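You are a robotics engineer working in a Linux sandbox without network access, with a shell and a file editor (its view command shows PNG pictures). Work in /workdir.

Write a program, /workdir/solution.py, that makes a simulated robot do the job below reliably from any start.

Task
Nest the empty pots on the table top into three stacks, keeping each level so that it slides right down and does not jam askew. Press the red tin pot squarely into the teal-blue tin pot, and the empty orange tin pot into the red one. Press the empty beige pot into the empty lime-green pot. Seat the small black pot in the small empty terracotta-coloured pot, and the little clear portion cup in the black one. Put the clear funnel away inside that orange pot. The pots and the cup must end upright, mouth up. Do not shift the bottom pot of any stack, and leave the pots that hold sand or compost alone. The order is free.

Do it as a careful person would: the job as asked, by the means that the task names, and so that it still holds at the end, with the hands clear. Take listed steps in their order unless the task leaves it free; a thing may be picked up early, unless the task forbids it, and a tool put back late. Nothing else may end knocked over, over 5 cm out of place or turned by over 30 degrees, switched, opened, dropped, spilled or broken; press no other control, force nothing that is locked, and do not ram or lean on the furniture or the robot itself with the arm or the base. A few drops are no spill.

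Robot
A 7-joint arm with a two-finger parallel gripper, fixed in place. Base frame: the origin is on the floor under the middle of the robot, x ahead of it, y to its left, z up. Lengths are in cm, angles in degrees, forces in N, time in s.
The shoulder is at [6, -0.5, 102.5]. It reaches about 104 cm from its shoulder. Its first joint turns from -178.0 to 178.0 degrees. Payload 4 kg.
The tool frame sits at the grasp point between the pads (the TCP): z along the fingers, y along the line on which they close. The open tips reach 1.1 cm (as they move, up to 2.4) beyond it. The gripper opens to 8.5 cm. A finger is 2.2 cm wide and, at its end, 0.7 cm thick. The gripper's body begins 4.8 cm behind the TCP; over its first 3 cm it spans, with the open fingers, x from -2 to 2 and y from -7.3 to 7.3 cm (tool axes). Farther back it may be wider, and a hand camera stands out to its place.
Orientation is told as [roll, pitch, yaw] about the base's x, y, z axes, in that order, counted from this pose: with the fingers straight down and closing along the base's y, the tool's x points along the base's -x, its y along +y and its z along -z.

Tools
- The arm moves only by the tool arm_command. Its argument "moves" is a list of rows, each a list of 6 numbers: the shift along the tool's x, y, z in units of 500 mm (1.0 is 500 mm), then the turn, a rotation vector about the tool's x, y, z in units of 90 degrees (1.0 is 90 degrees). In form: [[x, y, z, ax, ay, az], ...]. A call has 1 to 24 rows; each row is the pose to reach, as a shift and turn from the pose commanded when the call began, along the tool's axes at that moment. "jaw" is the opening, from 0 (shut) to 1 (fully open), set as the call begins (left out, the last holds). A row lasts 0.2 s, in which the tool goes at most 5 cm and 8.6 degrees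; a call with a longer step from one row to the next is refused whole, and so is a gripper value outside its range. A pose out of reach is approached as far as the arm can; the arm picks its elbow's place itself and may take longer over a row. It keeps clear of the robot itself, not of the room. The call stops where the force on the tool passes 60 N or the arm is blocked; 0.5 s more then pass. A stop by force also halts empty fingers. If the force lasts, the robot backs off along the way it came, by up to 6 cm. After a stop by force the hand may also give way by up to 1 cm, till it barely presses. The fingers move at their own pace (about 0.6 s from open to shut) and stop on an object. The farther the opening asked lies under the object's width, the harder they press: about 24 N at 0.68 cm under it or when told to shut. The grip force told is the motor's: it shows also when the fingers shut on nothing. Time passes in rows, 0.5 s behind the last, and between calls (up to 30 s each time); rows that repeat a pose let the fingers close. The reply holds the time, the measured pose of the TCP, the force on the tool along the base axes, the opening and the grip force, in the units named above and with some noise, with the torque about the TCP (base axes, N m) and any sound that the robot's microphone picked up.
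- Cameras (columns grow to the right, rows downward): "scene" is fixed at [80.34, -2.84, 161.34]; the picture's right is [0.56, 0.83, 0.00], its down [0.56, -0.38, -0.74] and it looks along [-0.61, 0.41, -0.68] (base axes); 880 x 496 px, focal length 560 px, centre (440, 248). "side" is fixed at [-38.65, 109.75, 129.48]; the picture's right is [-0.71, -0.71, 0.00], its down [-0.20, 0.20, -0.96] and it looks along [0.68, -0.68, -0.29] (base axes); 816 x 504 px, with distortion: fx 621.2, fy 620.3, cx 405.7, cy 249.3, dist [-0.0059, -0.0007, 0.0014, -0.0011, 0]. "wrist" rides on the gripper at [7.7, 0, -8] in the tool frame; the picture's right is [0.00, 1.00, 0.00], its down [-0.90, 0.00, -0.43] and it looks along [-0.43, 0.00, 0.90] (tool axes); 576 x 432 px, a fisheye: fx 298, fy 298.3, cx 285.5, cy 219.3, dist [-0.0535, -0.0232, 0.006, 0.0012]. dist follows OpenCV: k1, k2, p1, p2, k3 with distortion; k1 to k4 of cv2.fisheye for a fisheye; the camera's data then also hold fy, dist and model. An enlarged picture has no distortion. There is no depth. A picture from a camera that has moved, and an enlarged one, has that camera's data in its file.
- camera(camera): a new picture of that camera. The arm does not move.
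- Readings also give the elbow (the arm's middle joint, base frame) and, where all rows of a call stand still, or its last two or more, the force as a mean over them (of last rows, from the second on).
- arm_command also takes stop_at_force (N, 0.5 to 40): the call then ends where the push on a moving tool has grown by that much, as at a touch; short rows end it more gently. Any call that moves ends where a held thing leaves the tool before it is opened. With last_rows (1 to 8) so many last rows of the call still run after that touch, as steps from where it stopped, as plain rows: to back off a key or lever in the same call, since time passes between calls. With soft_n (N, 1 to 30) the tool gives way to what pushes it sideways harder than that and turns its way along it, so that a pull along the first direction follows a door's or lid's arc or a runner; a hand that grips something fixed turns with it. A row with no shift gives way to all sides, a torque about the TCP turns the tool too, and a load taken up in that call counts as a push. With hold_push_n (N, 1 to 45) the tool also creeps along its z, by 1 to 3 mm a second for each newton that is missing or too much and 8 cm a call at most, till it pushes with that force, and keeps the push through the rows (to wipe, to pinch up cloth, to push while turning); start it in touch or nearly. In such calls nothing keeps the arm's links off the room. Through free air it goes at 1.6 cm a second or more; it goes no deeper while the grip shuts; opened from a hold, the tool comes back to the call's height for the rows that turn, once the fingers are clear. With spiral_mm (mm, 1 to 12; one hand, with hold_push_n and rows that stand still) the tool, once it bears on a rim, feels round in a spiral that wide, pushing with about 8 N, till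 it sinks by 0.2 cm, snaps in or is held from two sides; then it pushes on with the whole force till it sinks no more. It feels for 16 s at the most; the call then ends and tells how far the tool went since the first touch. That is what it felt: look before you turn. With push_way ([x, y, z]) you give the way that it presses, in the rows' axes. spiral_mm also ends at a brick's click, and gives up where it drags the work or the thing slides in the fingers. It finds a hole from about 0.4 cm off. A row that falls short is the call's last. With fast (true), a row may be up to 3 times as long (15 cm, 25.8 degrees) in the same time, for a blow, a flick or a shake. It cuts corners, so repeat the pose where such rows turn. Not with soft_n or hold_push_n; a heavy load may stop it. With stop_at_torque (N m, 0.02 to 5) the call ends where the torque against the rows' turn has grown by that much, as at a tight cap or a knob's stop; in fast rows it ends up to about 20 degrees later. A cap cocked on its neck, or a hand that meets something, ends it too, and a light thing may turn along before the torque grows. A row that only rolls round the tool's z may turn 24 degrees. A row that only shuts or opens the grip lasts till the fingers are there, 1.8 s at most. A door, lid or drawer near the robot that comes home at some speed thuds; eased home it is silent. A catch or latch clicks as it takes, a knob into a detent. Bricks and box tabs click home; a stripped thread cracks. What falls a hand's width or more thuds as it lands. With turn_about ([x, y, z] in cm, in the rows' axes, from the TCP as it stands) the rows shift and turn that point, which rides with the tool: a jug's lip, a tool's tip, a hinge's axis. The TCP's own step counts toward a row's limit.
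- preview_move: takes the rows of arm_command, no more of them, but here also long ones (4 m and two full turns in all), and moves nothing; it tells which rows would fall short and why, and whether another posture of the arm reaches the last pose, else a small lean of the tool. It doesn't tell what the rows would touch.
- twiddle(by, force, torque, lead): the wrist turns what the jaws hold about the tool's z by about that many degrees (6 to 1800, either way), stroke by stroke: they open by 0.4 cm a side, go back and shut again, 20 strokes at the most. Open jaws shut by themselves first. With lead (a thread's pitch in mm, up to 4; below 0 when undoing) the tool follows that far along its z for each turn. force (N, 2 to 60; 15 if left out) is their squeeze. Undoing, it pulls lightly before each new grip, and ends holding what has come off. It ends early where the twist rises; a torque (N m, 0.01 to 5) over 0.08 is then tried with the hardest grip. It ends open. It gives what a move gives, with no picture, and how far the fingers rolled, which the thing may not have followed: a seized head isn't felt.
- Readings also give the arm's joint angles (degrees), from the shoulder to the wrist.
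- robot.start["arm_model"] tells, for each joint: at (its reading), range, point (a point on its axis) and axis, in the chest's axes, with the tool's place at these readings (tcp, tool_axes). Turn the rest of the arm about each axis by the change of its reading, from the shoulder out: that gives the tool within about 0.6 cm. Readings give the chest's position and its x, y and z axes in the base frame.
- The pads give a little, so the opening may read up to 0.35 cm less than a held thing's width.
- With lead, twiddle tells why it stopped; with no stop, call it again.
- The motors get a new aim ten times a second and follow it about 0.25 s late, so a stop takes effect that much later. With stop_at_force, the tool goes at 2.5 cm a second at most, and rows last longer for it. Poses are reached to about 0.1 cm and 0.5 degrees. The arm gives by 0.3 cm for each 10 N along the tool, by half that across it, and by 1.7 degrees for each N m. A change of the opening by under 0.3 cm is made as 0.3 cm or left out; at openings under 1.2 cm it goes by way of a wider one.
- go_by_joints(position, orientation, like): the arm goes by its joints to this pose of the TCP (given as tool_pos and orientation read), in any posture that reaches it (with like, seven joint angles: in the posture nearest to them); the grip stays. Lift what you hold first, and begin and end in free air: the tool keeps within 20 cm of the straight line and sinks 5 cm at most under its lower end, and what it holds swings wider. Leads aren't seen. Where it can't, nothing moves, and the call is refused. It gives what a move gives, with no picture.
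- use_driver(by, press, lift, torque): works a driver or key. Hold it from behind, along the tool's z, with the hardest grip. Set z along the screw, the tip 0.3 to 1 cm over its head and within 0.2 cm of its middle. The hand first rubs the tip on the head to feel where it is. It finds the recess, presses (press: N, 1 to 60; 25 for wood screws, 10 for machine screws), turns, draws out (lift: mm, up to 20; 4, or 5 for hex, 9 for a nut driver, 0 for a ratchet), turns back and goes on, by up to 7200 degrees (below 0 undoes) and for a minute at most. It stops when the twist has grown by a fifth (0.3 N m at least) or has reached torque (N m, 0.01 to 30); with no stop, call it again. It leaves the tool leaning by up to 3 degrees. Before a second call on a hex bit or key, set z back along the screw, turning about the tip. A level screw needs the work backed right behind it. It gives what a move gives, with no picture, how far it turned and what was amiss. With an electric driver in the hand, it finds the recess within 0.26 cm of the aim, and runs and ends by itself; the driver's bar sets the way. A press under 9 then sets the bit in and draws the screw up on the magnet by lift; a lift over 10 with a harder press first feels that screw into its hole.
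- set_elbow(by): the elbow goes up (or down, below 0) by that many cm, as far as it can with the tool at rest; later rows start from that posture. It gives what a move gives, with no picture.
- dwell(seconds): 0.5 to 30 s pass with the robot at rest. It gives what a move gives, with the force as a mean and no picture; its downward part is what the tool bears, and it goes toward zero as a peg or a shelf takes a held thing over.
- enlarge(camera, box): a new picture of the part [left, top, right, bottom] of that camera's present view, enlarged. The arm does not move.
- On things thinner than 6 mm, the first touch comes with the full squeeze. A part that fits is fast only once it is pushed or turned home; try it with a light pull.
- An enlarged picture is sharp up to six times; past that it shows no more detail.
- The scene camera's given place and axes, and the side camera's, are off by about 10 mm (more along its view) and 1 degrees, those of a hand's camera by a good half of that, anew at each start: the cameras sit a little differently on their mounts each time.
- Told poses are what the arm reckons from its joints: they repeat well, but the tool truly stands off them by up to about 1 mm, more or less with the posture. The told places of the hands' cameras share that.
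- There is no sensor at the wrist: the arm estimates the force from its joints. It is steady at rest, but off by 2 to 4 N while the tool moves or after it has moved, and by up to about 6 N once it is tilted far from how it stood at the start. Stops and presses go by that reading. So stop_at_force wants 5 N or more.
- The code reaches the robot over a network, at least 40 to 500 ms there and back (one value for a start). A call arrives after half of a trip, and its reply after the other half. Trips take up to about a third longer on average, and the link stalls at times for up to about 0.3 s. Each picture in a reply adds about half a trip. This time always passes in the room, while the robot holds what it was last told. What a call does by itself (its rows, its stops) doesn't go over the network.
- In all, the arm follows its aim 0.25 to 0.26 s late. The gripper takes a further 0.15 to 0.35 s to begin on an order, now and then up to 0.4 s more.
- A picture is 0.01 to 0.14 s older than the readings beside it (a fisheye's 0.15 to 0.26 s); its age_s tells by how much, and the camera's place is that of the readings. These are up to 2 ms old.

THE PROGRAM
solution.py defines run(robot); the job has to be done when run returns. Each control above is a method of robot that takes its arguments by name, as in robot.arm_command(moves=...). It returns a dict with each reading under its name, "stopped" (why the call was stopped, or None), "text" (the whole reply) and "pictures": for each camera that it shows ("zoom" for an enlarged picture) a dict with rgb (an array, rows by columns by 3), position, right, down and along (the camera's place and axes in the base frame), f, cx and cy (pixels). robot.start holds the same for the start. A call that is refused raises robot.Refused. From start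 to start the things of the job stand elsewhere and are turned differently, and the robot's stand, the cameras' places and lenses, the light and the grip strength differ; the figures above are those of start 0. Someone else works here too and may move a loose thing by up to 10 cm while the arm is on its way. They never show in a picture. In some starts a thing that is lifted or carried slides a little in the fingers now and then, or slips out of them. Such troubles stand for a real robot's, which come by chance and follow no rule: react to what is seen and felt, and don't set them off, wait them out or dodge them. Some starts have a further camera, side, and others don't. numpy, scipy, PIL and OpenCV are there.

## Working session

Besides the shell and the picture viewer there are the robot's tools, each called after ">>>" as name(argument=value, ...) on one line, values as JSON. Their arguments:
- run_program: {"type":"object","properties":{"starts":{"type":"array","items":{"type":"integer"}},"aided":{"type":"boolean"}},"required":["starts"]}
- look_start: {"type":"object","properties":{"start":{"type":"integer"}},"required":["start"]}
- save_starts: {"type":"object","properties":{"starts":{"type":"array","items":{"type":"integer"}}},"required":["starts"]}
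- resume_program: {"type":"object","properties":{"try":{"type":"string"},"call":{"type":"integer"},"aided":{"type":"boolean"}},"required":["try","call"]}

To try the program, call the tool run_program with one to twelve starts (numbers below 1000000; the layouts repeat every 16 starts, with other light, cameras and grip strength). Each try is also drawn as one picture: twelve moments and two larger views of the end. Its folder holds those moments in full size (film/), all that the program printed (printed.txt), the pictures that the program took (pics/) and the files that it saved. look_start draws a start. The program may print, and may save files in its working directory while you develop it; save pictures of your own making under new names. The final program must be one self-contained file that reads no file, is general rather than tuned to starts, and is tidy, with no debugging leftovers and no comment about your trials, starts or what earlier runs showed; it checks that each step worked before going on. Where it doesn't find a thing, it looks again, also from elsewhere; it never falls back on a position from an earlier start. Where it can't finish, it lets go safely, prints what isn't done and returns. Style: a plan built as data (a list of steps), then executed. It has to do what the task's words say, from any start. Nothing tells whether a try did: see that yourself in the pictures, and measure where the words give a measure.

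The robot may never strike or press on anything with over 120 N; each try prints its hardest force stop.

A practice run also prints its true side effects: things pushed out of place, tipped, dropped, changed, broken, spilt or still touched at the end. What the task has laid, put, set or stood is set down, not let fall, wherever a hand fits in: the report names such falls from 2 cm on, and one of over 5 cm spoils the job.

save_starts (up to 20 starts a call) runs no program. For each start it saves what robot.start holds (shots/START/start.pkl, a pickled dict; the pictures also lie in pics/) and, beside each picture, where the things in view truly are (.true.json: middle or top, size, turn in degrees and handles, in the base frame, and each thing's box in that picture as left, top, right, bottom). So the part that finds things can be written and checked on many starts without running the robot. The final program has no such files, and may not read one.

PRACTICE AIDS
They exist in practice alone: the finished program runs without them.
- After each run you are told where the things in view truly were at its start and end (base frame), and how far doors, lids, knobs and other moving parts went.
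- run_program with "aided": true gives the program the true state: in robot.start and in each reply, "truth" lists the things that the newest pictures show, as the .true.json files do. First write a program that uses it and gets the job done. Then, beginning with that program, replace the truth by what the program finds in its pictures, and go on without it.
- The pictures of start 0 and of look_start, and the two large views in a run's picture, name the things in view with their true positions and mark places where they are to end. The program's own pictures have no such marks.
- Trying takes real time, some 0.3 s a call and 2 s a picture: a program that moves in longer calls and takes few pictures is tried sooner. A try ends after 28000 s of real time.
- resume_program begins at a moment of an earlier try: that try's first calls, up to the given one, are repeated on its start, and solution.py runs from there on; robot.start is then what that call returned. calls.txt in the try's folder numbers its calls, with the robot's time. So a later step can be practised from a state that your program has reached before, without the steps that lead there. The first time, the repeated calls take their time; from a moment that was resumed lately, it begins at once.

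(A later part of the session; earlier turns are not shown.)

```bash
cd /workdir && cat src/30_vision.py
```

```text
# ------------------------------------------------------------------ pictures

def hand_hulls(opening):
    """Corner points, in the tool frame, of the parts of the hand that hide things."""
    half, tip = opening / 2, tip_reach(opening)
    finger = [(half - 0.2, tip + 0.2), (half + 1.6, tip + 0.2), (half - 0.2, tip - 4.5),
              (half + 1.6, tip - 4.5)]
    linkage = [(half - 0.2, tip - 3.6), (half + 3.2, tip - 3.8), (7.3, -6.0), (0.3, -6.8)]
    parts = [(1.25, finger), (1.9, linkage), (3.0, [(0, -6.2), (4.5, -6.2), (0, -7), (4.5, -7)])]
    return [np.array([(x, side * y, z) for x in (-width, width) for y, z in corners])
            for width, corners in parts for side in (-1, 1)]


def sample(image, uv):
    """The image's values at these pixels; zero outside it."""
    flat = uv.reshape(-1, 2).astype(np.float32)
    padded = np.pad(flat, ((0, -len(flat) % 512), (0, 0))).reshape(-1, 512, 2)
    values = cv2.remap(image, padded, None, cv2.INTER_LINEAR)
    return values.reshape((-1,) + image.shape[2:])[:len(flat)].reshape(uv.shape[:-1] + image.shape[2:])


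def edge_field(image):
    """Colour edges as (strength squared, and that times the cosine and sine of twice their normal)."""
    gx, gy = (cv2.Sobel(image, cv2.CV_32F, *order) / 8 for order in ((1, 0), (0, 1)))
    return np.dstack([(gx * gx + gy * gy).sum(2), (gx * gx - gy * gy).sum(2), (2 * gx * gy).sum(2)])


class View:
    """A picture with its camera."""

    def __init__(self, picture):
        u, _, vt = np.linalg.svd(np.array([picture[k] for k in ("right", "down", "along")], float).T)
        self.told = self.pose = make_pose(picture["position"], u @ vt)
        self.focal = np.array([picture["f"], picture.get("fy", picture["f"])])
        self.centre = np.array([picture["cx"], picture["cy"]])
        self.fisheye = picture["dist"] if picture.get("model") == "fisheye" else None
        rgb = picture["rgb"].astype(np.float32) / 255
        self.lab = cv2.cvtColor(rgb, cv2.COLOR_RGB2Lab)
        self.hsv = cv2.cvtColor(cv2.blur(rgb, (3, 3)), cv2.COLOR_RGB2HSV)
        self.clear = np.pad(np.ones(np.array(rgb.shape[:2]) - 6, np.float32), 3)
        if self.fisheye is not None:
            rows, columns = np.indices(rgb.shape[:2])
            self.clear *= np.hypot(columns - self.centre[0], rows - self.centre[1]) < self.focal[0]
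        self._edges, self._colours = {}, {}

    @property
    def eye(self):
        return self.pose[:3, 3]

    def project(self, points, camera=None):
        camera = self.pose if camera is None else camera
        q = (points - camera[:3, 3]) @ camera[:3, :3]
        if self.fisheye is None:
            return q[..., :2] / np.maximum(q[..., 2:], 0.1) * self.focal + self.centre
        r = np.maximum(np.hypot(q[..., 0], q[..., 1]), 1e-9)
        angle = np.minimum(np.arctan2(r, q[..., 2]), 1.4)
        bent = angle * np.polyval([*self.fisheye[::-1], 1], angle ** 2)
        return q[..., :2] * (bent / r)[..., None] * self.focal + self.centre

    def hide(self, points):
        """Leave out the part of the picture that a body with these corner points covers."""
        pixels = np.clip(self.project(points), -5000, 5000).astype(np.int32)
        hull = cv2.convexHull(pixels)
        cv2.fillConvexPoly(self.clear, hull, 0)
        cv2.polylines(self.clear, [hull], True, 0, 7)

    def pixels_per_cm(self, point):
        return self.focal[0] / norm(point - self.eye)

    def coloured(self, name):
        """1 where the picture has this thing's colour."""
        if name not in self._colours:
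            hue, saturation, value = COLOURS[name]
            h, s, v = cv2.split(self.hsv)
            self._colours[name] = (((h - hue[0]) % 360 <= hue[1] - hue[0])
                                   & (saturation[0] <= s) & (s <= saturation[1])
                                   & (value[0] <= v) & (v <= value[1])).astype(np.float32)
        return self._colours[name]

    def pale(self):
        """1 where clear plastic can show: on the pale table, but not in its glare."""
        light, a, b = cv2.split(cv2.blur(self.lab, (3, 3)))
        return self.clear * ((25 < light) & (light < 96) & (abs(a) < 14) & (abs(b - 7) < 20))

    def edges(self, uv, normals, blur):
        """The colour's slope across and along lines with these normals."""
        blur = max(0.7, round(2 * blur) / 2)
        if blur not in self._edges:
            self._edges[blur] = edge_field(cv2.GaussianBlur(self.lab, None, blur)) * blur
        field = sample(self._edges[blur], uv)
        nx, ny = normals[..., 0], normals[..., 1]
        turned_part = field[..., 1] * (nx * nx - ny * ny) + field[..., 2] * 2 * nx * ny
        return (np.sqrt(np.maximum(field[..., 0] + sign * turned_part, 0) / 2) for sign in (1, -1))

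    def yellows(self, uv, directions, blur):
        """Whether the picture gets yellower this way, as it does on leaving clear plastic."""
        yellow = cv2.GaussianBlur(self.lab[..., 2], None, 1.3 * max(0.7, blur))
        return sample(yellow, uv + directions) > sample(yellow, uv - directions)


# ------------------------------------------------- finding things on a level

class Chart:
    """A square of the table, drawn from straight above."""

    def __init__(self, middle, half, cell):
        self.cell = cell
        steps = np.arange(-half, half + cell / 2, cell)
        self.xy = np.dstack(np.meshgrid(middle[0] + steps, middle[1] + steps))

    def _cast(self, view, height):
        """For the cells at this height: their pixels, how well they are seen, and their colours."""
        points = np.dstack([self.xy, np.full(self.xy.shape[:2], height)])
        uv = view.project(points).astype(np.float32)
        rays = view.eye - points
        steep = np.maximum(rays[..., 2], 0) ** 2 / (rays ** 2).sum(2)
        seen = cv2.erode(cv2.remap(view.clear, uv, None, cv2.INTER_NEAREST), None) * steep
        blur = max(0.6, 0.35 * self.cell * view.focal[0] / max(view.eye[2] - height, 5))
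        lab = cv2.remap(cv2.GaussianBlur(view.lab, None, blur), uv, None, cv2.INTER_LINEAR)
        return uv, seen.astype(np.float32), lab

    def rings(self, views, name, radius, height, spread=0.3):
        """For each cell, from 0 to 1: how much it looks like the middle of this thing's rim."""
        total = 0
        for view in views:
            uv, seen, lab = self._cast(view, height)
            field = edge_field(lab)
            colour = cv2.remap(view.coloured(name), uv, None, cv2.INTER_LINEAR)
            layers = np.dstack([np.ones_like(seen), field[..., 1:] / (field[..., :1] + 4), colour])
            total = total + layers * seen[..., None]
        seen, way_cos, way_sin, colour = cv2.split(total)
        reach = math.ceil((radius + 2 * spread) / self.cell)
        y, x = np.mgrid[-reach:reach + 1, -reach:reach + 1] * self.cell
        r, angle = np.hypot(x, y), 2 * np.arctan2(y, x)
        ring, disc = np.exp(-0.5 * ((r - radius) / spread) ** 2), r < 0.85 * radius

        def mean(image, kernel, signs=1):
            return cv2.filter2D(image, -1, kernel * signs / kernel.sum(), borderType=cv2.BORDER_CONSTANT)

        edge = mean(way_cos, ring, np.cos(angle)) + mean(way_sin, ring, np.sin(angle))
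        filled = mean(colour, disc) / (mean(seen, disc) + 0.05)
        return np.maximum(edge, 0) / (mean(seen, ring) + 0.15) * filled

    def _yellowing(self, views, height):
        """The direction in which the pale table gets yellower, as it does beside clear plastic."""
        total = weight = 0
        for view in views:
            uv, seen, lab = self._cast(view, height)
            seen *= (seen > 0.2) * cv2.remap(view.pale, uv, None, cv2.INTER_LINEAR)
            slope = np.dstack([cv2.Sobel(lab[..., 2], cv2.CV_32F, *order) / 8 for order in ((1, 0), (0, 1))])
            total = total + slope / (norm(slope, axis=2, keepdims=True) + 0.5) * seen[..., None]
            weight = weight + seen
        return total / (weight[..., None] + 1)

    def funnels(self, views, poses, table):
        """For each pose about the base's origin and each cell: how well the funnel shows there."""
        levels = table + np.array([0.2, 0.9, 1.7, 2.6])
        fields = [self._yellowing(views, level) for level in levels]
        scores = []
        for pose in poses:
            votes = [np.roll(fields[abs(levels - z).argmin()] @ outward,
                             (-round(y / self.cell), -round(x / self.cell)), (0, 1))
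                     for (x, y, z), outward in zip(*funnel_from_above(pose))]
            quarters = np.mean(np.split(np.array(votes), 4), 1)
            scores.append(np.maximum(quarters, 0.01).prod(0) ** 0.25)
        return np.array(scores)

    def free_space(self, views, height):
        """For each cell: its distance from all that hides the bare table at this height."""
        votes = 0
        for view in views:
            _, seen, lab = self._cast(view, height)
            pale = (seen > 0.3) & (lab[..., 0] > 45) & (np.hypot(lab[..., 1], lab[..., 2]) < 30)
            if pale.any():
                votes = votes + pale * (norm(lab[..., 1:] - np.median(lab[pale, 1:], 0), axis=2) < 11)
        bare = cv2.medianBlur((votes + np.zeros(self.xy.shape[:2]) >= 2).astype(np.uint8), 5)
        return cv2.distanceTransform(np.pad(bare[1:-1, 1:-1], 1), cv2.DIST_L2, 5) * self.cell

    def read(self, image, points):
        return sample(image, (points[..., :2] - self.xy[0, 0]) / self.cell)

    def peaks(self, scores, apart, least, count):
        """The best cells as (row, column), this far apart."""
        scores, found = scores.copy(), []
        while len(found) < count and scores.max() > least:
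            row, column = np.unravel_index(scores.argmax(), scores.shape)
            found.append((row, column))
            cv2.circle(scores, (int(column), int(row)), int(apart / self.cell), 0, -1)
        return found


# --------------------------------------------------------- fitting outlines

@dataclass
class Outline:
    """Points of a body that show as edges, in its own frame; a thin band has two edges."""
    points: np.ndarray
    outward: np.ndarray     # across the edge, square to the line of sight
    tangents: np.ndarray
    half_width: np.ndarray
    weights: np.ndarray     # of the outer and the inner edge

    def __add__(self, other):
        return Outline(*(np.concatenate([getattr(self, k), getattr(other, k)]) for k in vars(self)))


def band_outline(eye, radius, height, width, weights, count=72):
    """A round bead of this width, given by the circle through its middle."""
    angles = np.arange(count) * 360 / count
    points, tangents = heading(angles) * radius + UP * height, heading(angles + 90)
    outward = unit(np.cross(points - eye, tangents)) * math.copysign(1, eye[2] - height)
    return Outline(points, outward, tangents, np.full(count, width / 2), np.ones((count, 2)) * weights)


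def side_outline(eye, low, high, count):
    """The two sides of a cone between the circles low and high, each (height, radius)."""
    slope = (high[1] - low[1]) / (high[0] - low[0])
    grazing = (low[1] + slope * (eye[2] - low[0])) / max(math.hypot(eye[0], eye[1]), 1e-6)
    count = count if abs(grazing) < 0.95 else 0
    turn = math.degrees(math.acos(np.clip(grazing, -1, 1)))
    out = heading(azimuth(eye) + np.repeat([turn, -turn], count))
    t = np.tile((np.arange(count) + 0.5) / max(count, 1), 2)[:, None]
    return Outline(out * (low[1] + t * (high[1] - low[1])) + UP * (low[0] + t * (high[0] - low[0])),
                   unit(out - slope * UP), unit(UP + slope * out), np.zeros(2 * count),
                   np.ones((2 * count, 2)) * (1, 0))


def outline(name, eye):
    """What a camera at this point of the body's frame sees of its edges."""
    if name == "funnel":
        mouth, shoulder, neck, tip = FUNNEL_PROFILE
        return (band_outline(eye, mouth[1] - 0.1, 0.1, 0.2, 0.5, 36)
                + side_outline(eye, shoulder, neck, 10) + side_outline(eye, neck, tip, 8)
                + band_outline(eye, tip[1], tip[0], 0.0, (1, 0), 6))
    shape = SHAPES[name]
    weights = (0.5, 0.5) if name == "cup" else (0.65, 0.35)
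    return band_outline(eye, shape.radius - shape.rim / 2, 0.0, shape.rim, weights)


def funnel_from_above(pose):
    """Points round the funnel, lying or standing, as it shows from above, and their normals."""
    mouth, shoulder, neck, tip = FUNNEL_PROFILE
    eye = transform(inv(pose), origin(pose) + 400 * UP)
    if tilt(pose) < 45:
        line = band_outline(eye, mouth[1], 0.2, 0.0, 1, 32)
    else:
        line = side_outline(eye, shoulder, neck, 8) + side_outline(eye, neck, tip, 8)
    return transform(pose, line.points), unit(line.outward @ pose[:2, :3].T).astype(np.float32)


class Trace:
    """A body's outline in a view, for one pose or for many that lie near each other."""

    def __init__(self, view, name, poses, blur):
        poses = np.asarray(poses).reshape(-1, 4, 4)
        middle = poses[len(poses) // 2]
        self.view, self.name = view, name
        self.line = line = outline(name, transform(inv(middle), view.eye))
        self.blur = blur * view.pixels_per_cm(middle[:3, 3])
        self.uv = view.project(transform(poses, line.points))
        way, outward = ((view.project(transform(middle, line.points + 0.05 * direction))
                         - self.uv[len(poses) // 2]) / 0.05 for direction in (line.tangents, line.outward))
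        normals = unit(way)[:, ::-1] * [1, -1]
        scale = (normals * outward).sum(1, keepdims=True)
        self.normals, self.scale = normals * np.sign(scale), np.abs(scale) + 1e-6
        self.visible = sample(view.pale if name == "funnel" else view.clear, self.uv) > 0.99

    def _pixels(self, shift):
        return self.uv + self.normals * self.scale * shift

    def _response(self, shift, measure):
        """A measure of the edges under the outline, when this is moved outward by shift (cm)."""
        total = 0
        for sign, weights in zip((1, -1), self.line.weights.T):
            uv = self._pixels(shift + sign * self.line.half_width[:, None])
            if self.name == "funnel":
                weights = weights * self.view.yellows(uv, sign * self.normals, self.blur)
            total = total + weights * measure(*self.view.edges(uv, self.normals, self.blur))
        if self.name == "funnel":
            return total
        colour = self.view.coloured(self.name)
        if self.name == "beige":    # its rim is often lit white
            colour = np.maximum(colour, self.view.coloured("cup"))
        return total * (0.3 + 0.7 * sample(colour, self._pixels(shift - 0.25)))

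    def agreement(self):
        """For each pose: how many visible points lie on an edge with the right colour inside."""
        agree = self._response(0, lambda across, along: (across - along) / (across + along + 1.0))
        return (agree * self.visible).sum(1)

    def matches(self, reach):
        """The best edges within reach (cm): body points, pixels, normals (in cm) and weights."""
        shifts = np.linspace(-reach, reach, 25)
        strength = self._response(shifts[:, None, None],
                                  lambda across, along: np.sqrt(np.maximum(across - along, 0)))
        strength *= 1 - 0.3 * (shifts[:, None] / reach) ** 2
        best = np.clip(strength.argmax(0), 1, len(shifts) - 2)
        before, peak, after = (np.take_along_axis(strength, best[None] + k, 0)[0] for k in (-1, 0, 1))
        part = np.clip(0.5 * (after - before) / np.maximum(2 * peak - before - after, 1e-6), -1, 1)
        pixels = self._pixels((shifts[best] + part * (shifts[1] - shifts[0]))[:, None])[0]
        keep = self.visible[0] & (peak >= np.maximum(before, after))
        return (self.line.points[keep], pixels[keep], (self.normals / self.scale)[keep],
                (peak / (peak + 1.5))[keep])


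def support(views, name, poses, blur=0.05):
    """For each pose: the share of its visible outline that the views bear out."""
    traces = [Trace(view, name, poses, blur) for view in views]
    doubt = 50 if name == "funnel" else 8      # a few points may agree by chance
    return sum(t.agreement() for t in traces) / (sum(t.visible.sum(1) for t in traces) + doubt)


def best_shift(views, name, pose, half, step):
    """The best level shift of this pose on a grid, as (support, pose)."""
    steps = np.arange(-half, half + step / 2, step)
    poses = np.array([moved(pose, (x, y, 0)) for x in steps for y in steps])
    scores = support(views, name, poses, step / 3)
    return scores.max(), poses[scores.argmax()]


def best_fit(fits):
    return max(fits, key=lambda fit: fit[0])


def nudged(pose, change):
    """The pose after a shift (cm) along the base's axes and a turn (degrees) about its origin."""
    turn = Rotation.from_rotvec(change[3:], degrees=True).as_matrix()
    return make_pose(pose[:3, 3] + change[:3], turn @ pose[:3, :3])


def fit_outlines(sightings, model, spreads, reaches):
    """Fit parameters, expected within spreads of zero, to the edges of (view, name) sightings.

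    model(parameters, view, name) gives the camera's pose and the body's.
    """
    values = np.zeros(len(spreads))
    for reach in reaches:
        found = []
        for view, name in sightings:
            view.pose, pose = model(values, view, name)
            found.append((view, name, *Trace(view, name, pose, reach / 10).matches(reach)))

        def errors(trial):
            parts = [0.06 * trial / spreads]
            for view, name, points, pixels, normals, weights in found:
                camera, pose = model(trial, view, name)
                misses = view.project(transform(pose, points), camera) - pixels
                parts.append(weights * (misses * normals).sum(1))
            return np.concatenate(parts)

        values = least_squares(errors, values, loss="cauchy", f_scale=reach / 6, x_scale=spreads,
                               max_nfev=12).x
    return values


def refined(views, name, pose, freedom, reach):
    """The pose fitted to the views, as (support, pose); freedom is the spread of each nudge."""
    free = np.flatnonzero(freedom)

    def model(values, view=views[0], _=name):
        return view.pose, nudged(pose, values @ np.eye(6)[free])

    reaches = [r for r in (1.3, 0.8, 0.5, 0.3, 0.2) if r <= reach]
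    values = fit_outlines([(view, name) for view in views], model, np.array(freedom)[free], reaches)
    fitted = model(values)[1]
    return support(views, name, fitted)[0], fitted
```

```bash
cd /workdir && cat src/40_world.py
```

```text
# ------------------------------------------------------- what stands where

POTS = [name for name in SHAPES if name != "cup"]
LANDMARKS = ("teal", "red", "lime")
# Each view of the survey: the camera's place and its target, as (distance, azimuth from the
# pots' side of the robot), and the turn of the picture.
SURVEY = (((45, -28), (45, -24), -80), ((61, -30), (61, -24), -35), ((48, -6), (62, -6), -80),
          ((66, -4), (66, -4), 0), ((51, 0), (41, 0), 0), ((48, 8), (62, 8), 80),
          ((45, 28), (45, 24), 80), ((61, 30), (61, 24), 35), ((64, 16), (66, 16), 0))
SURVEY_HEIGHT = 45.0
REACH = 88.0            # from the shoulder; the hand cannot work at things farther out
STRAY = 13.0            # how far from its last place a thing is sought first


def enough_support(name):
    return {"cup": 0.22, "funnel": 0.16}.get(name, 0.3)


class World:
    """The table, the terrariums and the things of the job, as the wrist camera finds them.

    A pot's pose is that of its mouth's middle.  The funnel's z runs from its mouth to its spout.
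    """

    def __init__(self, robot, arm):
        self.robot, self.arm = robot, arm
        self.camera = inv(arm.pose) @ View(robot.start["pictures"]["wrist"]).told
        self.mount = np.eye(4)      # how the camera truly sits, against what is told
        self.table = self.middle = None
        self.overview = []
        self.jars = []
        self.poses = {}
        self.sweeps = 0
        self.lost = set()           # things that may not be where they were last seen
        self.held = self.hold = None    # the thing in the hand, and its pose in the tool frame

    # ---- the model

    def resting(self, name, xy):
        """The pose of a thing that stands on the table here."""
        return make_pose((xy[0], xy[1], self.table + (SHAPES[name].height if name in SHAPES else 0)))

    def lying_funnel(self, yaw):
        """The pose of the funnel on its side, with its cone over the base's origin."""
        axis = heading(yaw) * cos(FUNNEL_REST) - UP * sin(FUNNEL_REST)
        return make_pose((self.table + 2.37) * UP - 1.6 * axis, tool_axes(heading(yaw + 90), axis))

    def centre(self, name):
        return transform(self.poses[name], 2.5 * UP * (name == "funnel"))

    def is_raised(self, name, pose):
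        return tilt(pose) < 45 and pose[2, 3] > self.resting(name, (0, 0))[2, 3] + 1

    def stack(self, name):
        """This thing and all that is nested with it."""
        return [other for other in self.poses if other == name or
                (other != self.held and level_distance(self.centre(other), self.centre(name)) < 2.5)]

    def update(self, name, pose):
        """Note where a thing is; a stack moves as a whole."""
        if self.is_raised(name, pose) and level_distance(origin(pose), origin(self.poses[name])) > 1.5:
            for member in self.stack(name):
                self.poses[member][:2, 3] = pose[:2, 3]
        self.poses[name] = pose
        self.lost.discard(name)

    def cylinders(self, skip=()):
        found = [(x, y, radius, self.table + height) for x, y in self.jars for radius, height in JAR_PROFILE]
        for name, pose in self.poses.items():
            if name in skip or name == self.held:
                continue
            if name in SHAPES:
                radius, top = SHAPES[name].radius, pose[2, 3]
            else:
                radius, top = 4.0, pose[2, 3] + max(3.0, FUNNEL_LENGTH * pose[2, 2])
            found.append((*self.centre(name)[:2], radius + (10 if name in self.lost else 0), top))
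        return found

    def room(self):
        """The room for travelling, with what the hand holds."""
        load = placed(self.hold, body_spheres(self.held)) if self.held else None
        return Room(self.cylinders(), self.table + CLUTTER_HEIGHT, self.arm.opening, load)

    def workroom(self, opening, *names):
        """The room for the bare hand while it works at these things."""
        skip = [member for name in names for member in self.stack(name)]
        return Room(self.cylinders(skip), self.table, opening)

    # ---- taking pictures

    def look(self):
        self.arm.rest()
        view = View(self.robot.camera(camera="wrist")["pictures"]["wrist"])
        view.pose = view.told @ self.mount
        for hull in hand_hulls(self.arm.opening):
            view.hide(transform(self.arm.pose, hull))
        return view

    def sight(self, eye, target, spin):
        """The tool's pose with the camera at eye, the target above the fingers and its top toward spin."""
        along = unit(target - eye)
        right = unit(np.cross(along, heading(spin)))
        along = rotation(right, -8) @ along
        return make_pose(eye, np.stack([right, np.cross(along, right), along], 1)) @ inv(self.camera)

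    def look_from(self, poses, scores, room):
        """A view from the best of these poses that the arm gets to; None if there is none."""
        scores = scores + room.comfort(poses)
        for best in np.argsort(-scores)[:4]:
            if scores[best] > -math.inf:
                with contextlib.suppress(StepFailed):
                    self.arm.travel(poses[best], room)
                    return self.look()
        return None

    def look_down(self, eye, target, spin, room):
        """A view from high up, turned as near to spin as the arm allows; None if there is none."""
        parts = np.linspace(0, 1, 6)
        poses = np.array([self.sight(eye, target, azimuth(eye - SHOULDER) + spin * part) for part in parts])
        return self.look_from(poses, 5 * parts, room)

    def look_at(self, target, earlier=(), slant=0):
        """A close, free view of a point, about this far off the vertical and unlike the earlier ones."""
        screens = Room([c for c in self.cylinders(skip=self.lost) if level_distance(c, target) > 2.5], 0, 0)
        around = target + 2.5 * heading(np.arange(0, 360, 60))
        ways = [UP] + [UP * cos(off) + heading(side) * sin(off)
                       for off in (18, 36, 48) for side in range(0, 360, 30)]
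        poses, costs = [], []
        for way, distance in itertools.product(ways, (24, 31, 39)):
            eye = target + distance * way
            hidden = (screens.distance(np.linspace(around, [eye] * 6, 20)[1:], 0).min(0) < 0).mean()
            alike = sum(max(0, 20 + slant - angle_between(way, view.eye - target)) for view in earlier)
            cost = distance / 6 + abs(angle_between(way, UP) - slant) / 12 + alike / 8 + 15 * hidden
            for spin in range(0, 360, 30):
                poses.append(self.sight(eye, target, spin))
                costs.append(cost)
        poses = np.array(poses)
        view = self.look_from(poses, -abs(twist(self.arm.pose, poses)) / 150 - costs, self.room())
        if view is None:
            raise StepFailed("there is no place to look from")
        return view

    # ---- the first survey

    def survey(self):
        """Find the table, the pots and the terrariums, and calibrate the camera."""
        self.find_table()
        self.sweep()
        self.table = self.level(self.overview, self.middle, self.table + np.arange(-3, 3.1))[1]
        for name in POTS:
            for pose in self.candidates(name, self.overview, self.resting(name, self.middle), 55)[:1]:
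                self.poses[name] = pose
        self.calibrate(self.overview)
        self.find_jars()
        close = []
        for name in ("red", "orange", "teal"):
            for _ in range(2 * (name in self.poses)):
                close.append(self.look_at(origin(self.poses[name]), close, slant=36))
        self.calibrate(self.overview + close)
        self.find_jars()

    def level(self, views, middle, tables):
        """Of these heights for the table, the one at which the bright pots show best."""
        chart = Chart(middle, 45, 0.45)
        results = []
        for table in tables:
            maps = [chart.rings(views, name, SHAPES[name].radius, table + SHAPES[name].height, 0.4)
                    for name in LANDMARKS]
            scores = [scores.max() for scores in maps]
            places = [chart.xy.reshape(-1, 2)[scores.argmax()] for scores in maps]
            results.append((sorted(scores)[1], table, np.average(places, 0, np.add(scores, 1e-6) ** 4),
                            sum(scores)))
        return max(results, key=lambda result: result[3])[:3]

    def find_table(self):
        """Look round at the height of the start until the bright pots are in view."""
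        start = origin(self.arm.pose)
        room = Room([], start[2] - 4, FULL_OPENING)
        views = []
        self.arm.unfold()
        for turn in (0, -40, 40, -80, 80):
            angle = azimuth(start - SHOULDER) + turn
            target = around_robot(52, angle, start[2] - 25)
            views += filter(None, [self.look_down(around_robot(54, angle, start[2] + 14), target, 0, room)])
            if len(views) > 1:
                score, self.table, self.middle = self.level(views, target, start[2] - np.arange(24, 46, 1.5))
                if score > 0.35:
                    return
        raise StepFailed("the pots are not to be seen")

    def sweep(self):
        """Renew the overview of the table from above the terrariums, each time from other places."""
        side = azimuth(self.middle - SHOULDER[:2]) + (0, 4, -4)[self.sweeps % 3]
        self.sweeps += 1
        floor = self.table + (CLUTTER_HEIGHT if self.jars else JAR_PROFILE[-1][1] + 2)
        room = Room(self.cylinders(), floor, self.arm.opening)
        views = [self.look_down(around_robot(eye[0], side + eye[1], self.table + SURVEY_HEIGHT),
                                around_robot(target[0], side + target[1], self.table + 3), spin, room)
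                 for eye, target, spin in SURVEY]
        self.overview = [view for view in views if view]
        if not self.overview:
            raise StepFailed("there is no place to look from")

    def calibrate(self, views):
        """Fit the camera's mount, the table's height and the pots' places to the rims seen."""
        names = list(self.poses)
        sightings = [(view, name) for view in views for name in names
                     if Trace(view, name, self.poses[name], 0.1).visible.mean() > 0.5
                     and angle_between(view.eye - origin(self.poses[name]), UP) < 45]
        mount = functools.lru_cache(1)(lambda *change: self.mount @ nudged(np.eye(4), np.array(change)))

        def model(values, view, name):
            shift = values[7:].reshape(-1, 2)[names.index(name)]
            return view.told @ mount(*values[:6]), moved(self.poses[name], (*shift, values[6]))

        spreads = np.array([0.5, 0.5, 1.0] + [0.6] * 3 + [2.0] + [1.0, 1.0] * len(names))
        values = fit_outlines(sightings, model, spreads, (1.6, 1.0, 0.6, 0.35, 0.25))
        self.poses = {name: model(values, views[0], name)[1] for name in names}
        self.mount, self.table = mount(*values[:6]), self.table + values[6]
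        for view in views:
            view.pose = view.told @ self.mount

    def find_jars(self):
        chart = Chart(self.middle, 66, 0.3)
        scores = chart.rings(self.overview, "terrarium", 11.15, self.table + 7, 0.35)
        self.jars = [chart.xy[cell] for cell in chart.peaks(scores, 18, 0.12, 6)]

    # ---- finding a thing

    def candidates(self, name, views, near, half):
        """The thing's likeliest poses in a square about this pose and at its height, the best first."""
        chart = Chart(origin(near), half, 0.3)
        if name == "funnel":
            ways = [self.resting(name, (0, 0))] + [self.lying_funnel(yaw) for yaw in range(0, 360, 10)]
            scores = chart.funnels(views, ways, self.table)
        else:
            ways = [make_pose(near[2, 3] * UP)]
            scores = chart.rings(views, name, SHAPES[name].radius - 0.1, near[2, 3])[None]
        scores *= norm(chart.xy - SHOULDER[:2], axis=2) < REACH
        if not self.is_raised(name, near):
            for x, y, radius, _ in self.cylinders(skip={name} | self.lost):
                scores *= norm(chart.xy - (x, y), axis=2) > radius + 1
        return [moved(ways[scores[:, row, column].argmax()], (*chart.xy[row, column], 0))
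                for row, column in chart.peaks(scores.max(0), 4, 0.1, 4)]

    def match(self, name, views, pose, half=1.0):
        """The thing's best pose near this one, at the same height, as (support, pose)."""
        pose = best_shift(views, name, pose, half, 0.2)[1]
        turn = 8 if tilt(pose) > 45 else 0
        return refined(views, name, pose, (0.5, 0.5, 0, 0, 0, turn), 0.5 if turn else 0.3)

    def search(self, name, views, near):
        """The same for a thing that may have strayed."""
        fits = [self.match(name, views, near)]
        if fits[0][0] < 1.4 * enough_support(name) and (name in POTS or len(views) > 1):
            fits += [self.match(name, views, pose) for pose in self.candidates(name, views, near, STRAY)[:3]]
        return best_fit(fits)

    def track(self, name, views):
        """Update a thing's pose if the views show it at or near its last place."""
        score, pose = self.search(name, views, self.poses[name])
        if score >= enough_support(name):
            self.update(name, pose)
        return score >= enough_support(name)

    def inspect(self, name):
        """Look at the thing's last place from several sides until it is found there or nearby."""
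        views = []
        slant, count = (45, 4) if name == "funnel" else (0, 3)    # from straight above the table glares
        with contextlib.suppress(StepFailed):
            for _ in range(count):
                views.append(self.look_at(self.centre(name), views, slant))
                if (name in POTS or len(views) > 1) and self.track(name, views):
                    return True
        return False

    def seek(self, name):
        """Inspect the places that the overview suggests for a thing."""
        known = dict(self.poses)
        for pose in self.candidates(name, self.overview, self.resting(name, self.middle), 55)[:3]:
            self.poses[name] = pose
            if self.inspect(name):
                return True
        self.poses = known
        return False

    def locate(self, name):
        """Find a thing afresh: near its last place, else anywhere."""
        if self.inspect(name) if name in self.poses else self.seek(name):
            return
        self.sweep()
        if not self.seek(name):
            raise StepFailed(f"the {NAMES[name]} is not to be seen")

    def place(self, name):
        """The thing's pose; it is looked for first if that is in doubt."""
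        if name in self.lost or name not in self.poses:
            self.locate(name)
        return self.poses[name].copy()

    def measure_held(self, view):
        """Update how the pot lies in the hand; it may have slid or swung."""
        changes = np.array(list(itertools.product(np.arange(-0.3, 1.7, 0.1), np.arange(-8, 8.1),
                                                  np.arange(-0.3, 0.31, 0.1))))
        holds = np.array([moved(leaning(swing), (side, 0, slide)) for slide, swing, side in changes]) @ self.hold
        scores = support([view], self.held, self.arm.pose @ holds) - np.abs(changes) @ (0.02, 0.008, 0.1)
        if scores.max() >= enough_support(self.held):
            self.hold = holds[scores.argmax()]

    def fit_nested(self, name, views, seat):
        """The fit of a pot that may stand over its seat and askew; none if it is on the table."""
        near = self.search(name, views, seat)[1]
        near = best_fit(best_shift(views, name, moved(near, rise * UP), 0.75, 0.25)
                        for rise in np.arange(-0.6, 3, 0.3))[1]
        score, pose = best_fit(refined(views, name, near, (0.4, 0.4, 0.5, 3, 3, 0), r) for r in (0.3, 0.8))
        beside = self.search(name, views, self.resting(name, origin(seat)))[0]
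        return score * (score > beside), pose

    def find_within(self, name, target, seat):
        """Look into the target; tells whether the thing is there, and notes its pose."""
        if name in POTS:
            views = [self.look_at(origin(seat), slant=36)]
            views.append(self.look_at(origin(seat), views, slant=36))
            score, pose = self.fit_nested(name, views, seat)
        elif name == "cup":
            score, pose = self.match(name, [self.look_at(self.centre(target))], seat, 1.6)
        else:       # the funnel shows pale against the pot's bottom, however it lies
            view = self.look_at(self.centre(target))
            bottom = np.vstack([origin(seat) + r * heading(np.arange(0, 360, 10)) for r in (1, 2, 2.6, 3.2)])
            score, pose = sample(view.coloured(name), view.project(bottom)).mean(), seat
        found = score >= enough_support(name)
        if found:
            self.poses[name] = seat
            self.update(name, pose)
        else:
            self.lost.add(name)
            if self.is_raised(name, self.poses[name]):
                self.poses[name] = self.resting(name, self.centre(name))
        return found

    def bare_table(self):
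        """A chart, and for each of its cells how much bare table there is around it."""
        self.sweep()
        chart = Chart(self.middle, 45, 0.3)
        return chart, chart.free_space(self.overview, self.table)
```

```bash
cd /workdir && cat src/50_job.py
```

```text
# -------------------------------------------------------------------- the job

# How far each thing's mouth stands over that of the pot it belongs in, when it is right down.
RISE = {"red": 3.9, "orange": 2.2, "beige": 2.2, "black": 2.3, "cup": -1.7, "funnel": -13.0}
LIFT = 7.0
STANDING_LEAN = 33.0    # let go at this lean, the funnel settles on its mouth
ROUNDS, ATTEMPTS = 2, 4


@dataclass(frozen=True)
class Handling:
    """A way to hold a thing."""
    grips: list             # (tool pose in the thing's frame, cost)
    free: float             # the opening on the way in and out
    holding: float          # the opening that is asked for to hold it
    hover: float            # from how far back the fingers go straight in
    leans: tuple = (0,)     # at which the thing may be put down


def pinching(name, depth):
    grips = [(rim_pinch(SHAPES[name], depth, flip, lean), (lean / 15) ** 2)
             for flip in (1, -1) for lean in (0, -12, 12, -22, 22)]
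    return Handling(grips, 2.4 if SHAPES[name].radius > 5 else 2.0, 0.0, depth + 1.6)


# The fingers are too thick for the gap between the cup and its pot, so they spread inside it.
IN_THE_CUP = Handling([(centred_grip(-1.8, lean, roll), abs(lean) / 20 + abs(roll) / 10)
                       for lean in range(-24, 25, 4) for roll in (0, -5, 5)],
                      0.0, 2.5, 6.5, (0, -5, 5, -10, 10))
ACROSS_THE_FUNNEL = Handling([(lying_grip(0.45, 1.1, 6, lean), abs(lean - 24) / 15)
                              for lean in range(12, 37, 6)], 7.6, 5.0, 7.0)
# Where there is no room for that, one of these takes the funnel out into the open.
MAKESHIFTS = (
    Handling([(lying_grip(0.45, 1.1, 6, lean, roll, flip), abs(lean) / 30 + abs(roll) / 15)
              for lean in range(-24, 37, 12) for roll in (0, -12, 12) for flip in (1, -1)], 7.2, 5.0, 7.0),
    Handling([(lying_grip(5.6, 0.8 - abs(lean) / 70, 0.9, lean, roll, flip), abs(lean) / 30 + abs(roll) / 15)
              for lean in range(-20, 41, 10) for roll in (0, -10, 10) for flip in (1, -1)], 2.4, 0.0, 7.0))
BY_THE_SPOUT = Handling([(centred_grip(FUNNEL_LENGTH - 1.8, lean), abs(lean) / 4)
                         for lean in (0, -7, 7, -14, 14)], 3.0, 0.0, 5.0)


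@dataclass(frozen=True)
class Step:
    text: str
    action: Callable
    check: Callable
    thing: str
    target: str
    force: float = 0.0


class Job:
    """The actions and checks that the plan is made of."""

    def __init__(self, robot):
        self.arm = Arm(robot)
        self.world = World(robot, self.arm)
        self.handling = None
        self.taken_at = None

    # ---- choosing poses

    def best_pose(self, poses, scores, purpose):
        scores = scores - abs(twist(self.arm.pose, poses)) / 250
        if scores.max() == -math.inf:
            raise StepFailed("the hand has no room " + purpose)
        return poses[scores.argmax()]

    def seat(self, step):
        return make_pose(origin(self.world.poses[step.target]) + RISE[step.thing] * UP)

    def drop(self, step):
        """The way down from over the target's rim to the seat."""
        return (SHAPES[step.thing].height if step.thing in SHAPES else 0) + 1.5 - RISE[step.thing]

    def put_poses(self, step, handling, hold):
        """The tool's poses that seat the thing when it is held like this, with their scores."""
        seats = all_round(self.seat(step))
        poses = np.concatenate([seats @ leaning(lean) @ inv(hold) for lean in handling.leans])
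        room = self.world.workroom(min(handling.free, 2.0) + handling.holding, step.thing, step.target)
        costs = np.repeat(np.abs(handling.leans) / 6, len(seats))
        return poses, room.comfort(poses, moved(poses, self.drop(step) * UP)) - costs

    def pick_pose(self, step, handling):
        """The tool's pose for taking the thing such that it can be seated too."""
        room = self.world.workroom(max(handling.free, handling.holding), step.thing)
        places = all_round(self.world.poses[step.thing])
        poses, scores = [], []
        for grip, cost in handling.grips:
            picks = places @ grip
            poses.append(picks)
            scores.append(room.comfort(picks, backed_off(picks, handling.hover), moved(picks, LIFT * UP))
                          + self.put_poses(step, handling, inv(grip))[1].max() - cost)
        return self.best_pose(np.concatenate(poses), np.concatenate(scores), "to take it")

    def press_pose(self, step, handling):
        """The tool's pose for pressing on the rim, on its high side if it stands askew."""
        place = self.world.poses[step.thing]
        poses = np.concatenate([all_round(make_pose(origin(place))) @ grip for grip, _ in handling.grips])
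        costs = np.repeat([cost for _, cost in handling.grips], len(poses) // len(handling.grips))
        higher = -(origin(poses) - origin(place))[:, :2] @ place[:2, 2]
        poses = moved(poses, higher[:, None] * UP)
        room = self.world.workroom(handling.free, step.thing)
        scores = room.comfort(poses, backed_off(poses, handling.hover)) - costs + 5 * higher
        return self.best_pose(poses, scores, "to press it")

    def funnel_picks(self, handling):
        """The tool's poses for taking the lying funnel, with their scores."""
        poses = np.array([self.world.poses["funnel"] @ grip for grip, _ in handling.grips])
        room = Room(self.world.cylinders(skip=["funnel"]), -math.inf, handling.free)
        scores = room.comfort(poses, backed_off(poses, handling.hover), moved(poses, LIFT * UP))
        return poses, scores - [cost for _, cost in handling.grips]

    def table_pose(self, bare, attitude, next_grips):
        """The tool's pose that sets the funnel down on bare table where one of the next grips fits.

        The funnel's attitude and the next grips are given for a funnel at the base's origin.
        """
        world, (chart, space) = self.world, bare
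        room = Room(world.cylinders(), -math.inf, ACROSS_THE_FUNNEL.free)
        all_poses, scores = [np.eye(4)[None]], [[-math.inf]]
        for cell in chart.peaks(space, 4, 4.5, 16):
            spots = all_round(make_pose((*chart.xy[cell], 0)))
            poses = spots @ attitude @ inv(world.hold)
            centres = transform(poses, room.spheres[:, :3])
            clear = (np.maximum(centres[..., 2] - world.table - CLUTTER_HEIGHT, chart.read(space, centres))
                     - room.spheres[:, 3]).min(1)
            later = np.max([room.comfort(spots @ grip, backed_off(spots @ grip, LIFT)) for grip in next_grips], 0)
            all_poses.append(poses)
            scores.append(room.comfort(poses, backed_off(poses, LIFT), moved(poses, LIFT * UP))
                          + later + np.minimum(clear, 2.0) + min(space[cell], 9) / 2)
        return self.best_pose(np.concatenate(all_poses), np.concatenate(scores), "to set it down")

    # ---- handling

    def hover_over(self, name, handling, choose):
        """Go to just short of the grip that choose() gives; gives that grip in the thing's frame."""
        arm, world = self.arm, self.world
        for again in (False, True, True, True):
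            expected = world.place(name)
            grip = inv(expected) @ choose()
            arm.travel(backed_off(expected @ grip, handling.hover), world.room())
            seen = world.track(name, [world.look()])
            if not seen and not again:
                world.lost.add(name)
            elif np.less(pose_gap(expected, world.poses[name]), (1.5, 15)).all():
                return grip
        raise StepFailed("it does not stay in its place")

    def grasp(self, name, handling, choose):
        arm, world = self.arm, self.world
        self.handling = handling
        arm.set_jaw(handling.free)
        grip = self.hover_over(name, handling, choose)
        expected = world.poses[name]
        arm.go(backed_off(expected @ grip, handling.hover - 0.4))
        if arm.feel(expected @ grip):
            raise StepFailed("the fingers met something on the way in")
        if name in POTS:
            seen = world.track(name, [world.look()])
            if not seen or pose_gap(expected, world.poses[name])[0] > 0.8:
                raise StepFailed("it is not between the fingers")
        arm.set_jaw(handling.holding)
        self.check_grip()
        return grip

    def check_grip(self):
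        """A grip from outside shows in the opening; one from inside does not."""
        squeezes = self.handling.holding < self.handling.free
        if squeezes and self.arm.opening < self.handling.holding + 0.12:
            raise StepFailed("the fingers are empty")

    def take(self, name, handling, choose):
        arm, world = self.arm, self.world
        world.hold = inv(self.grasp(name, handling, choose))
        world.held = name
        self.taken_at = arm.pose
        arm.go(moved(arm.pose, LIFT * UP), 1.0)
        self.check_grip()
        if name in POTS:
            world.measure_held(world.look())

    def sees_target(self, step):
        """Find the target's rim from over it, or else from a little aside."""
        arm, world = self.arm, self.world
        over, room = arm.pose, world.room()
        asides = np.array([moved(over, 7 * heading(side) + 2 * UP) for side in range(0, 360, 72)])
        for pose in [over] + list(asides[room.comfort(asides) > 0]):
            if pose is not over:
                arm.travel(pose, room)
            view = world.look()
            if step.thing in POTS:
                world.measure_held(view)
            view.hide(transform(arm.pose @ world.hold, body_spheres(step.thing)[:, :3]))
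            if world.track(step.target, [view]):
                return True
        world.lost.add(step.target)
        return False

    def carry_to(self, step):
        """Bring the thing over its target, level; gives the tool's pose that seats it."""
        arm, world = self.arm, self.world
        for _ in range(3):
            expected = origin(self.seat(step))
            goal = self.best_pose(*self.put_poses(step, self.handling, world.hold), "to put it in")
            arm.travel(moved(goal, self.drop(step) * UP), world.room())
            self.check_grip()
            if not self.sees_target(step):
                raise StepFailed(f"the {NAMES[step.target]} is not where it was")
            if level_distance(expected, origin(self.seat(step))) < 1.5:
                axes = (goal @ world.hold)[:3, :3]
                if step.thing in POTS:
                    axes = rotation_onto(axes[:, 2], UP) @ axes
                goal = make_pose(origin(self.seat(step)), axes) @ inv(world.hold)
                over = moved(goal, self.drop(step) * UP)
                if pose_gap(arm.pose, over)[0] > 3:
                    arm.travel(over, world.room())
                else:
                    arm.go(over)
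                return goal
        raise StepFailed(f"the {NAMES[step.target]} does not stay in its place")

    def lower(self, goal, leeway):
        """Feel the way down to the goal, which must be reached within the leeway."""
        self.arm.feel(goal)
        self.check_grip()
        if self.arm.pose[2, 3] > goal[2, 3] + leeway:
            raise StepFailed("it does not slide down")

    def let_go(self, opening, retreat):
        self.arm.set_jaw(opening)
        self.world.held = None
        self.arm.go(backed_off(self.arm.pose, retreat), 1.0)

    def leave_in(self, step, opening, retreat):
        self.world.poses[step.thing] = self.seat(step)
        self.let_go(opening, retreat)

    # ---- actions

    def is_nested(self, step):
        """Find the thing and its target; tells whether they stand at one place."""
        world = self.world
        world.place(step.target)
        pose = world.place(step.thing)
        nested = step.target in world.stack(step.thing)
        if nested and not world.is_raised(step.thing, pose):
            world.poses[step.thing] = self.seat(step)
        return nested

    def nest(self, step):
        """Carry a pot into its target and press it home; if it is in already, press it again."""
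        if self.is_nested(step):
            handling = pinching(step.thing, 1.4)
            self.grasp(step.thing, handling, lambda: self.press_pose(step, handling))
        else:
            # The outer finger has to stay above the target's rim.
            handling = pinching(step.thing, min(RISE[step.thing] - 0.4, 3.0))
            self.take(step.thing, handling, lambda: self.pick_pose(step, handling))
            self.lower(self.carry_to(step), 1.5)
        self.arm.press_down(step.force)
        self.leave_in(step, 1.8, handling.hover + 1.5)

    def seat_cup(self, step):
        """Carry the cup into its pot; if it is in already, take hold of it there and seat it."""
        if self.is_nested(step):
            self.grasp("cup", IN_THE_CUP, lambda: self.press_pose(step, IN_THE_CUP))
            self.arm.feel(moved(self.arm.pose, -0.5 * UP))
        else:
            self.take("cup", IN_THE_CUP, lambda: self.pick_pose(step, IN_THE_CUP))
            self.lower(moved(self.carry_to(step), -0.3 * UP), 1.2)
        self.leave_in(step, IN_THE_CUP.free, LIFT)

    def right_funnel(self):
        """Stand the lying funnel on its mouth, or else lay it where there is room for that."""
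        arm, world = self.arm, self.world
        bare = world.bare_table()
        handling = next((way for way in (ACROSS_THE_FUNNEL, *MAKESHIFTS)
                         if self.funnel_picks(way)[1].max() > -math.inf), ACROSS_THE_FUNNEL)
        self.take("funnel", handling, lambda: self.best_pose(*self.funnel_picks(handling), "to take it"))
        if handling is ACROSS_THE_FUNNEL:
            height = world.table + FUNNEL_PROFILE[0][1] * sin(STANDING_LEAN)
            attitude = moved(leaning(STANDING_LEAN), height * UP)
            grips = all_round(world.resting("funnel", (0, 0)))[::9] @ BY_THE_SPOUT.grips[0][0]
        else:
            attitude = world.lying_funnel(0)
            grips = [attitude @ ACROSS_THE_FUNNEL.grips[2][0]]
        goal = self.table_pose(bare, attitude, grips)
        arm.travel(moved(goal, LIFT * UP), world.room())
        self.lower(goal, 1.5)
        pose = arm.pose @ world.hold
        world.poses["funnel"] = pose if tilt(pose) > 45 else world.resting("funnel", transform(pose, -1.6 * UP))
        self.let_go(handling.free, LIFT)
        world.lost.add("funnel")

    def put_funnel_away(self, step):
        if self.is_nested(step):
            return
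        for _ in range(2):
            if tilt(self.world.place("funnel")) > 45:
                self.right_funnel()

        def choose():
            if tilt(self.world.poses["funnel"]) > 45:
                raise StepFailed("it does not stand")
            return self.pick_pose(step, BY_THE_SPOUT)

        self.take("funnel", BY_THE_SPOUT, choose)
        self.lower(moved(self.carry_to(step), -0.2 * UP), 1.5)
        self.leave_in(step, 1.6, self.drop(step) - 2)

    # ---- checks

    def is_in(self, step):
        return self.world.find_within(step.thing, step.target, self.seat(step))

    def is_right_down(self, step):
        if not self.is_in(step):
            return False
        pose = self.world.poses[step.thing]
        return pose[2, 3] < self.seat(step)[2, 3] + 1.0 and tilt(pose) < 5

    # ---- running the plan

    def put_back(self):
        """Set the thing down where it was taken, or else straight below."""
        arm, world = self.arm, self.world
        try:
            seat = max((pose[2, 3] for name, pose in world.poses.items() if name != world.held
                        and level_distance(origin(pose), origin(arm.pose @ world.hold)) < 8), default=0)
            foot = transform(arm.pose @ world.hold, body_spheres(world.held)[:, :3])[:, 2].min()
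            arm.go(moved(arm.pose, max(seat + 1.5 - foot, 0) * UP), 1.0)
            arm.travel(moved(self.taken_at, LIFT * UP), world.room())
            arm.feel(self.taken_at)
        except StepFailed:
            foot = transform(arm.pose @ world.hold, body_spheres(world.held)[:, :3])[:, 2].min()
            arm.feel(moved(arm.pose, (world.table + 0.3 - foot) * UP))

    def recover(self, step):
        """After a failed attempt: set down what is held and draw the hand back."""
        arm, world = self.arm, self.world
        arm.rest(1.0)
        if world.held:
            with contextlib.suppress(StepFailed):
                self.check_grip()
                self.put_back()
            world.poses[world.held] = world.resting(world.held, origin(arm.pose @ world.hold))
            world.held = None
        if self.handling:
            world.lost.add(step.thing)
            arm.set_jaw(min(self.handling.free, arm.opening + 1.5))
            with contextlib.suppress(StepFailed):
                others = Room(world.cylinders(skip=world.lost), world.table + CLUTTER_HEIGHT, arm.opening)
                for _ in range(4):
                    if world.room().margins(arm.pose)[0] > 1 or others.margins(backed_off(arm.pose, 4))[1] < 0:
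                        break
                    arm.go(backed_off(arm.pose, 4), 1.0)

    def carry_out(self, step):
        """Do a step and check it, as often as need be; tells whether it is done."""
        for _ in range(ATTEMPTS):
            self.handling = None
            try:
                if step.thing in self.world.lost:
                    self.world.place(step.target)
                    self.is_in(step)        # it may have dropped into its target
                step.action(self, step)
                if step.check(self, step):
                    return True
                raise StepFailed("it is not seen to be done")
            except StepFailed as failure:
                print(f"{step.text}: {failure}")
                self.recover(step)
        return False

    def withdraw(self):
        """Take the hand up and away from everything."""
        arm, world = self.arm, self.world
        out = azimuth(origin(arm.pose) - SHOULDER)
        poses = all_round(make_pose(around_robot(36, out, world.table + 36), HAND_DOWN))
        with contextlib.suppress(StepFailed):
            arm.travel(self.best_pose(poses, world.room().comfort(poses), "to withdraw"), world.room())


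PLAN = [
    Step("press the red pot into the teal-blue one", Job.nest, Job.is_right_down, "red", "teal", 18),
    Step("press the orange pot into the red one", Job.nest, Job.is_right_down, "orange", "red", 18),
    Step("press the beige pot into the lime-green one", Job.nest, Job.is_right_down, "beige", "lime", 18),
    Step("seat the black pot in the terracotta one", Job.nest, Job.is_right_down, "black", "terracotta", 12),
    Step("seat the cup in the black pot", Job.seat_cup, Job.is_in, "cup", "black"),
    Step("put the funnel away in the orange pot", Job.put_funnel_away, Job.is_in, "funnel", "orange"),
]


def run(robot):
    job = Job(robot)
    try:
        job.world.survey()
    except StepFailed as failure:
        print(f"Nothing is done: {failure}")
        return
    undone = list(PLAN)
    for step in PLAN * ROUNDS:
        waits = any(other.thing == step.target for other in undone)
        if step in undone and not waits and job.carry_out(step):
            undone.remove(step)
    job.withdraw()
    print("Not done: " + "; ".join(step.text for step in undone) if undone else "All steps are done.")
```

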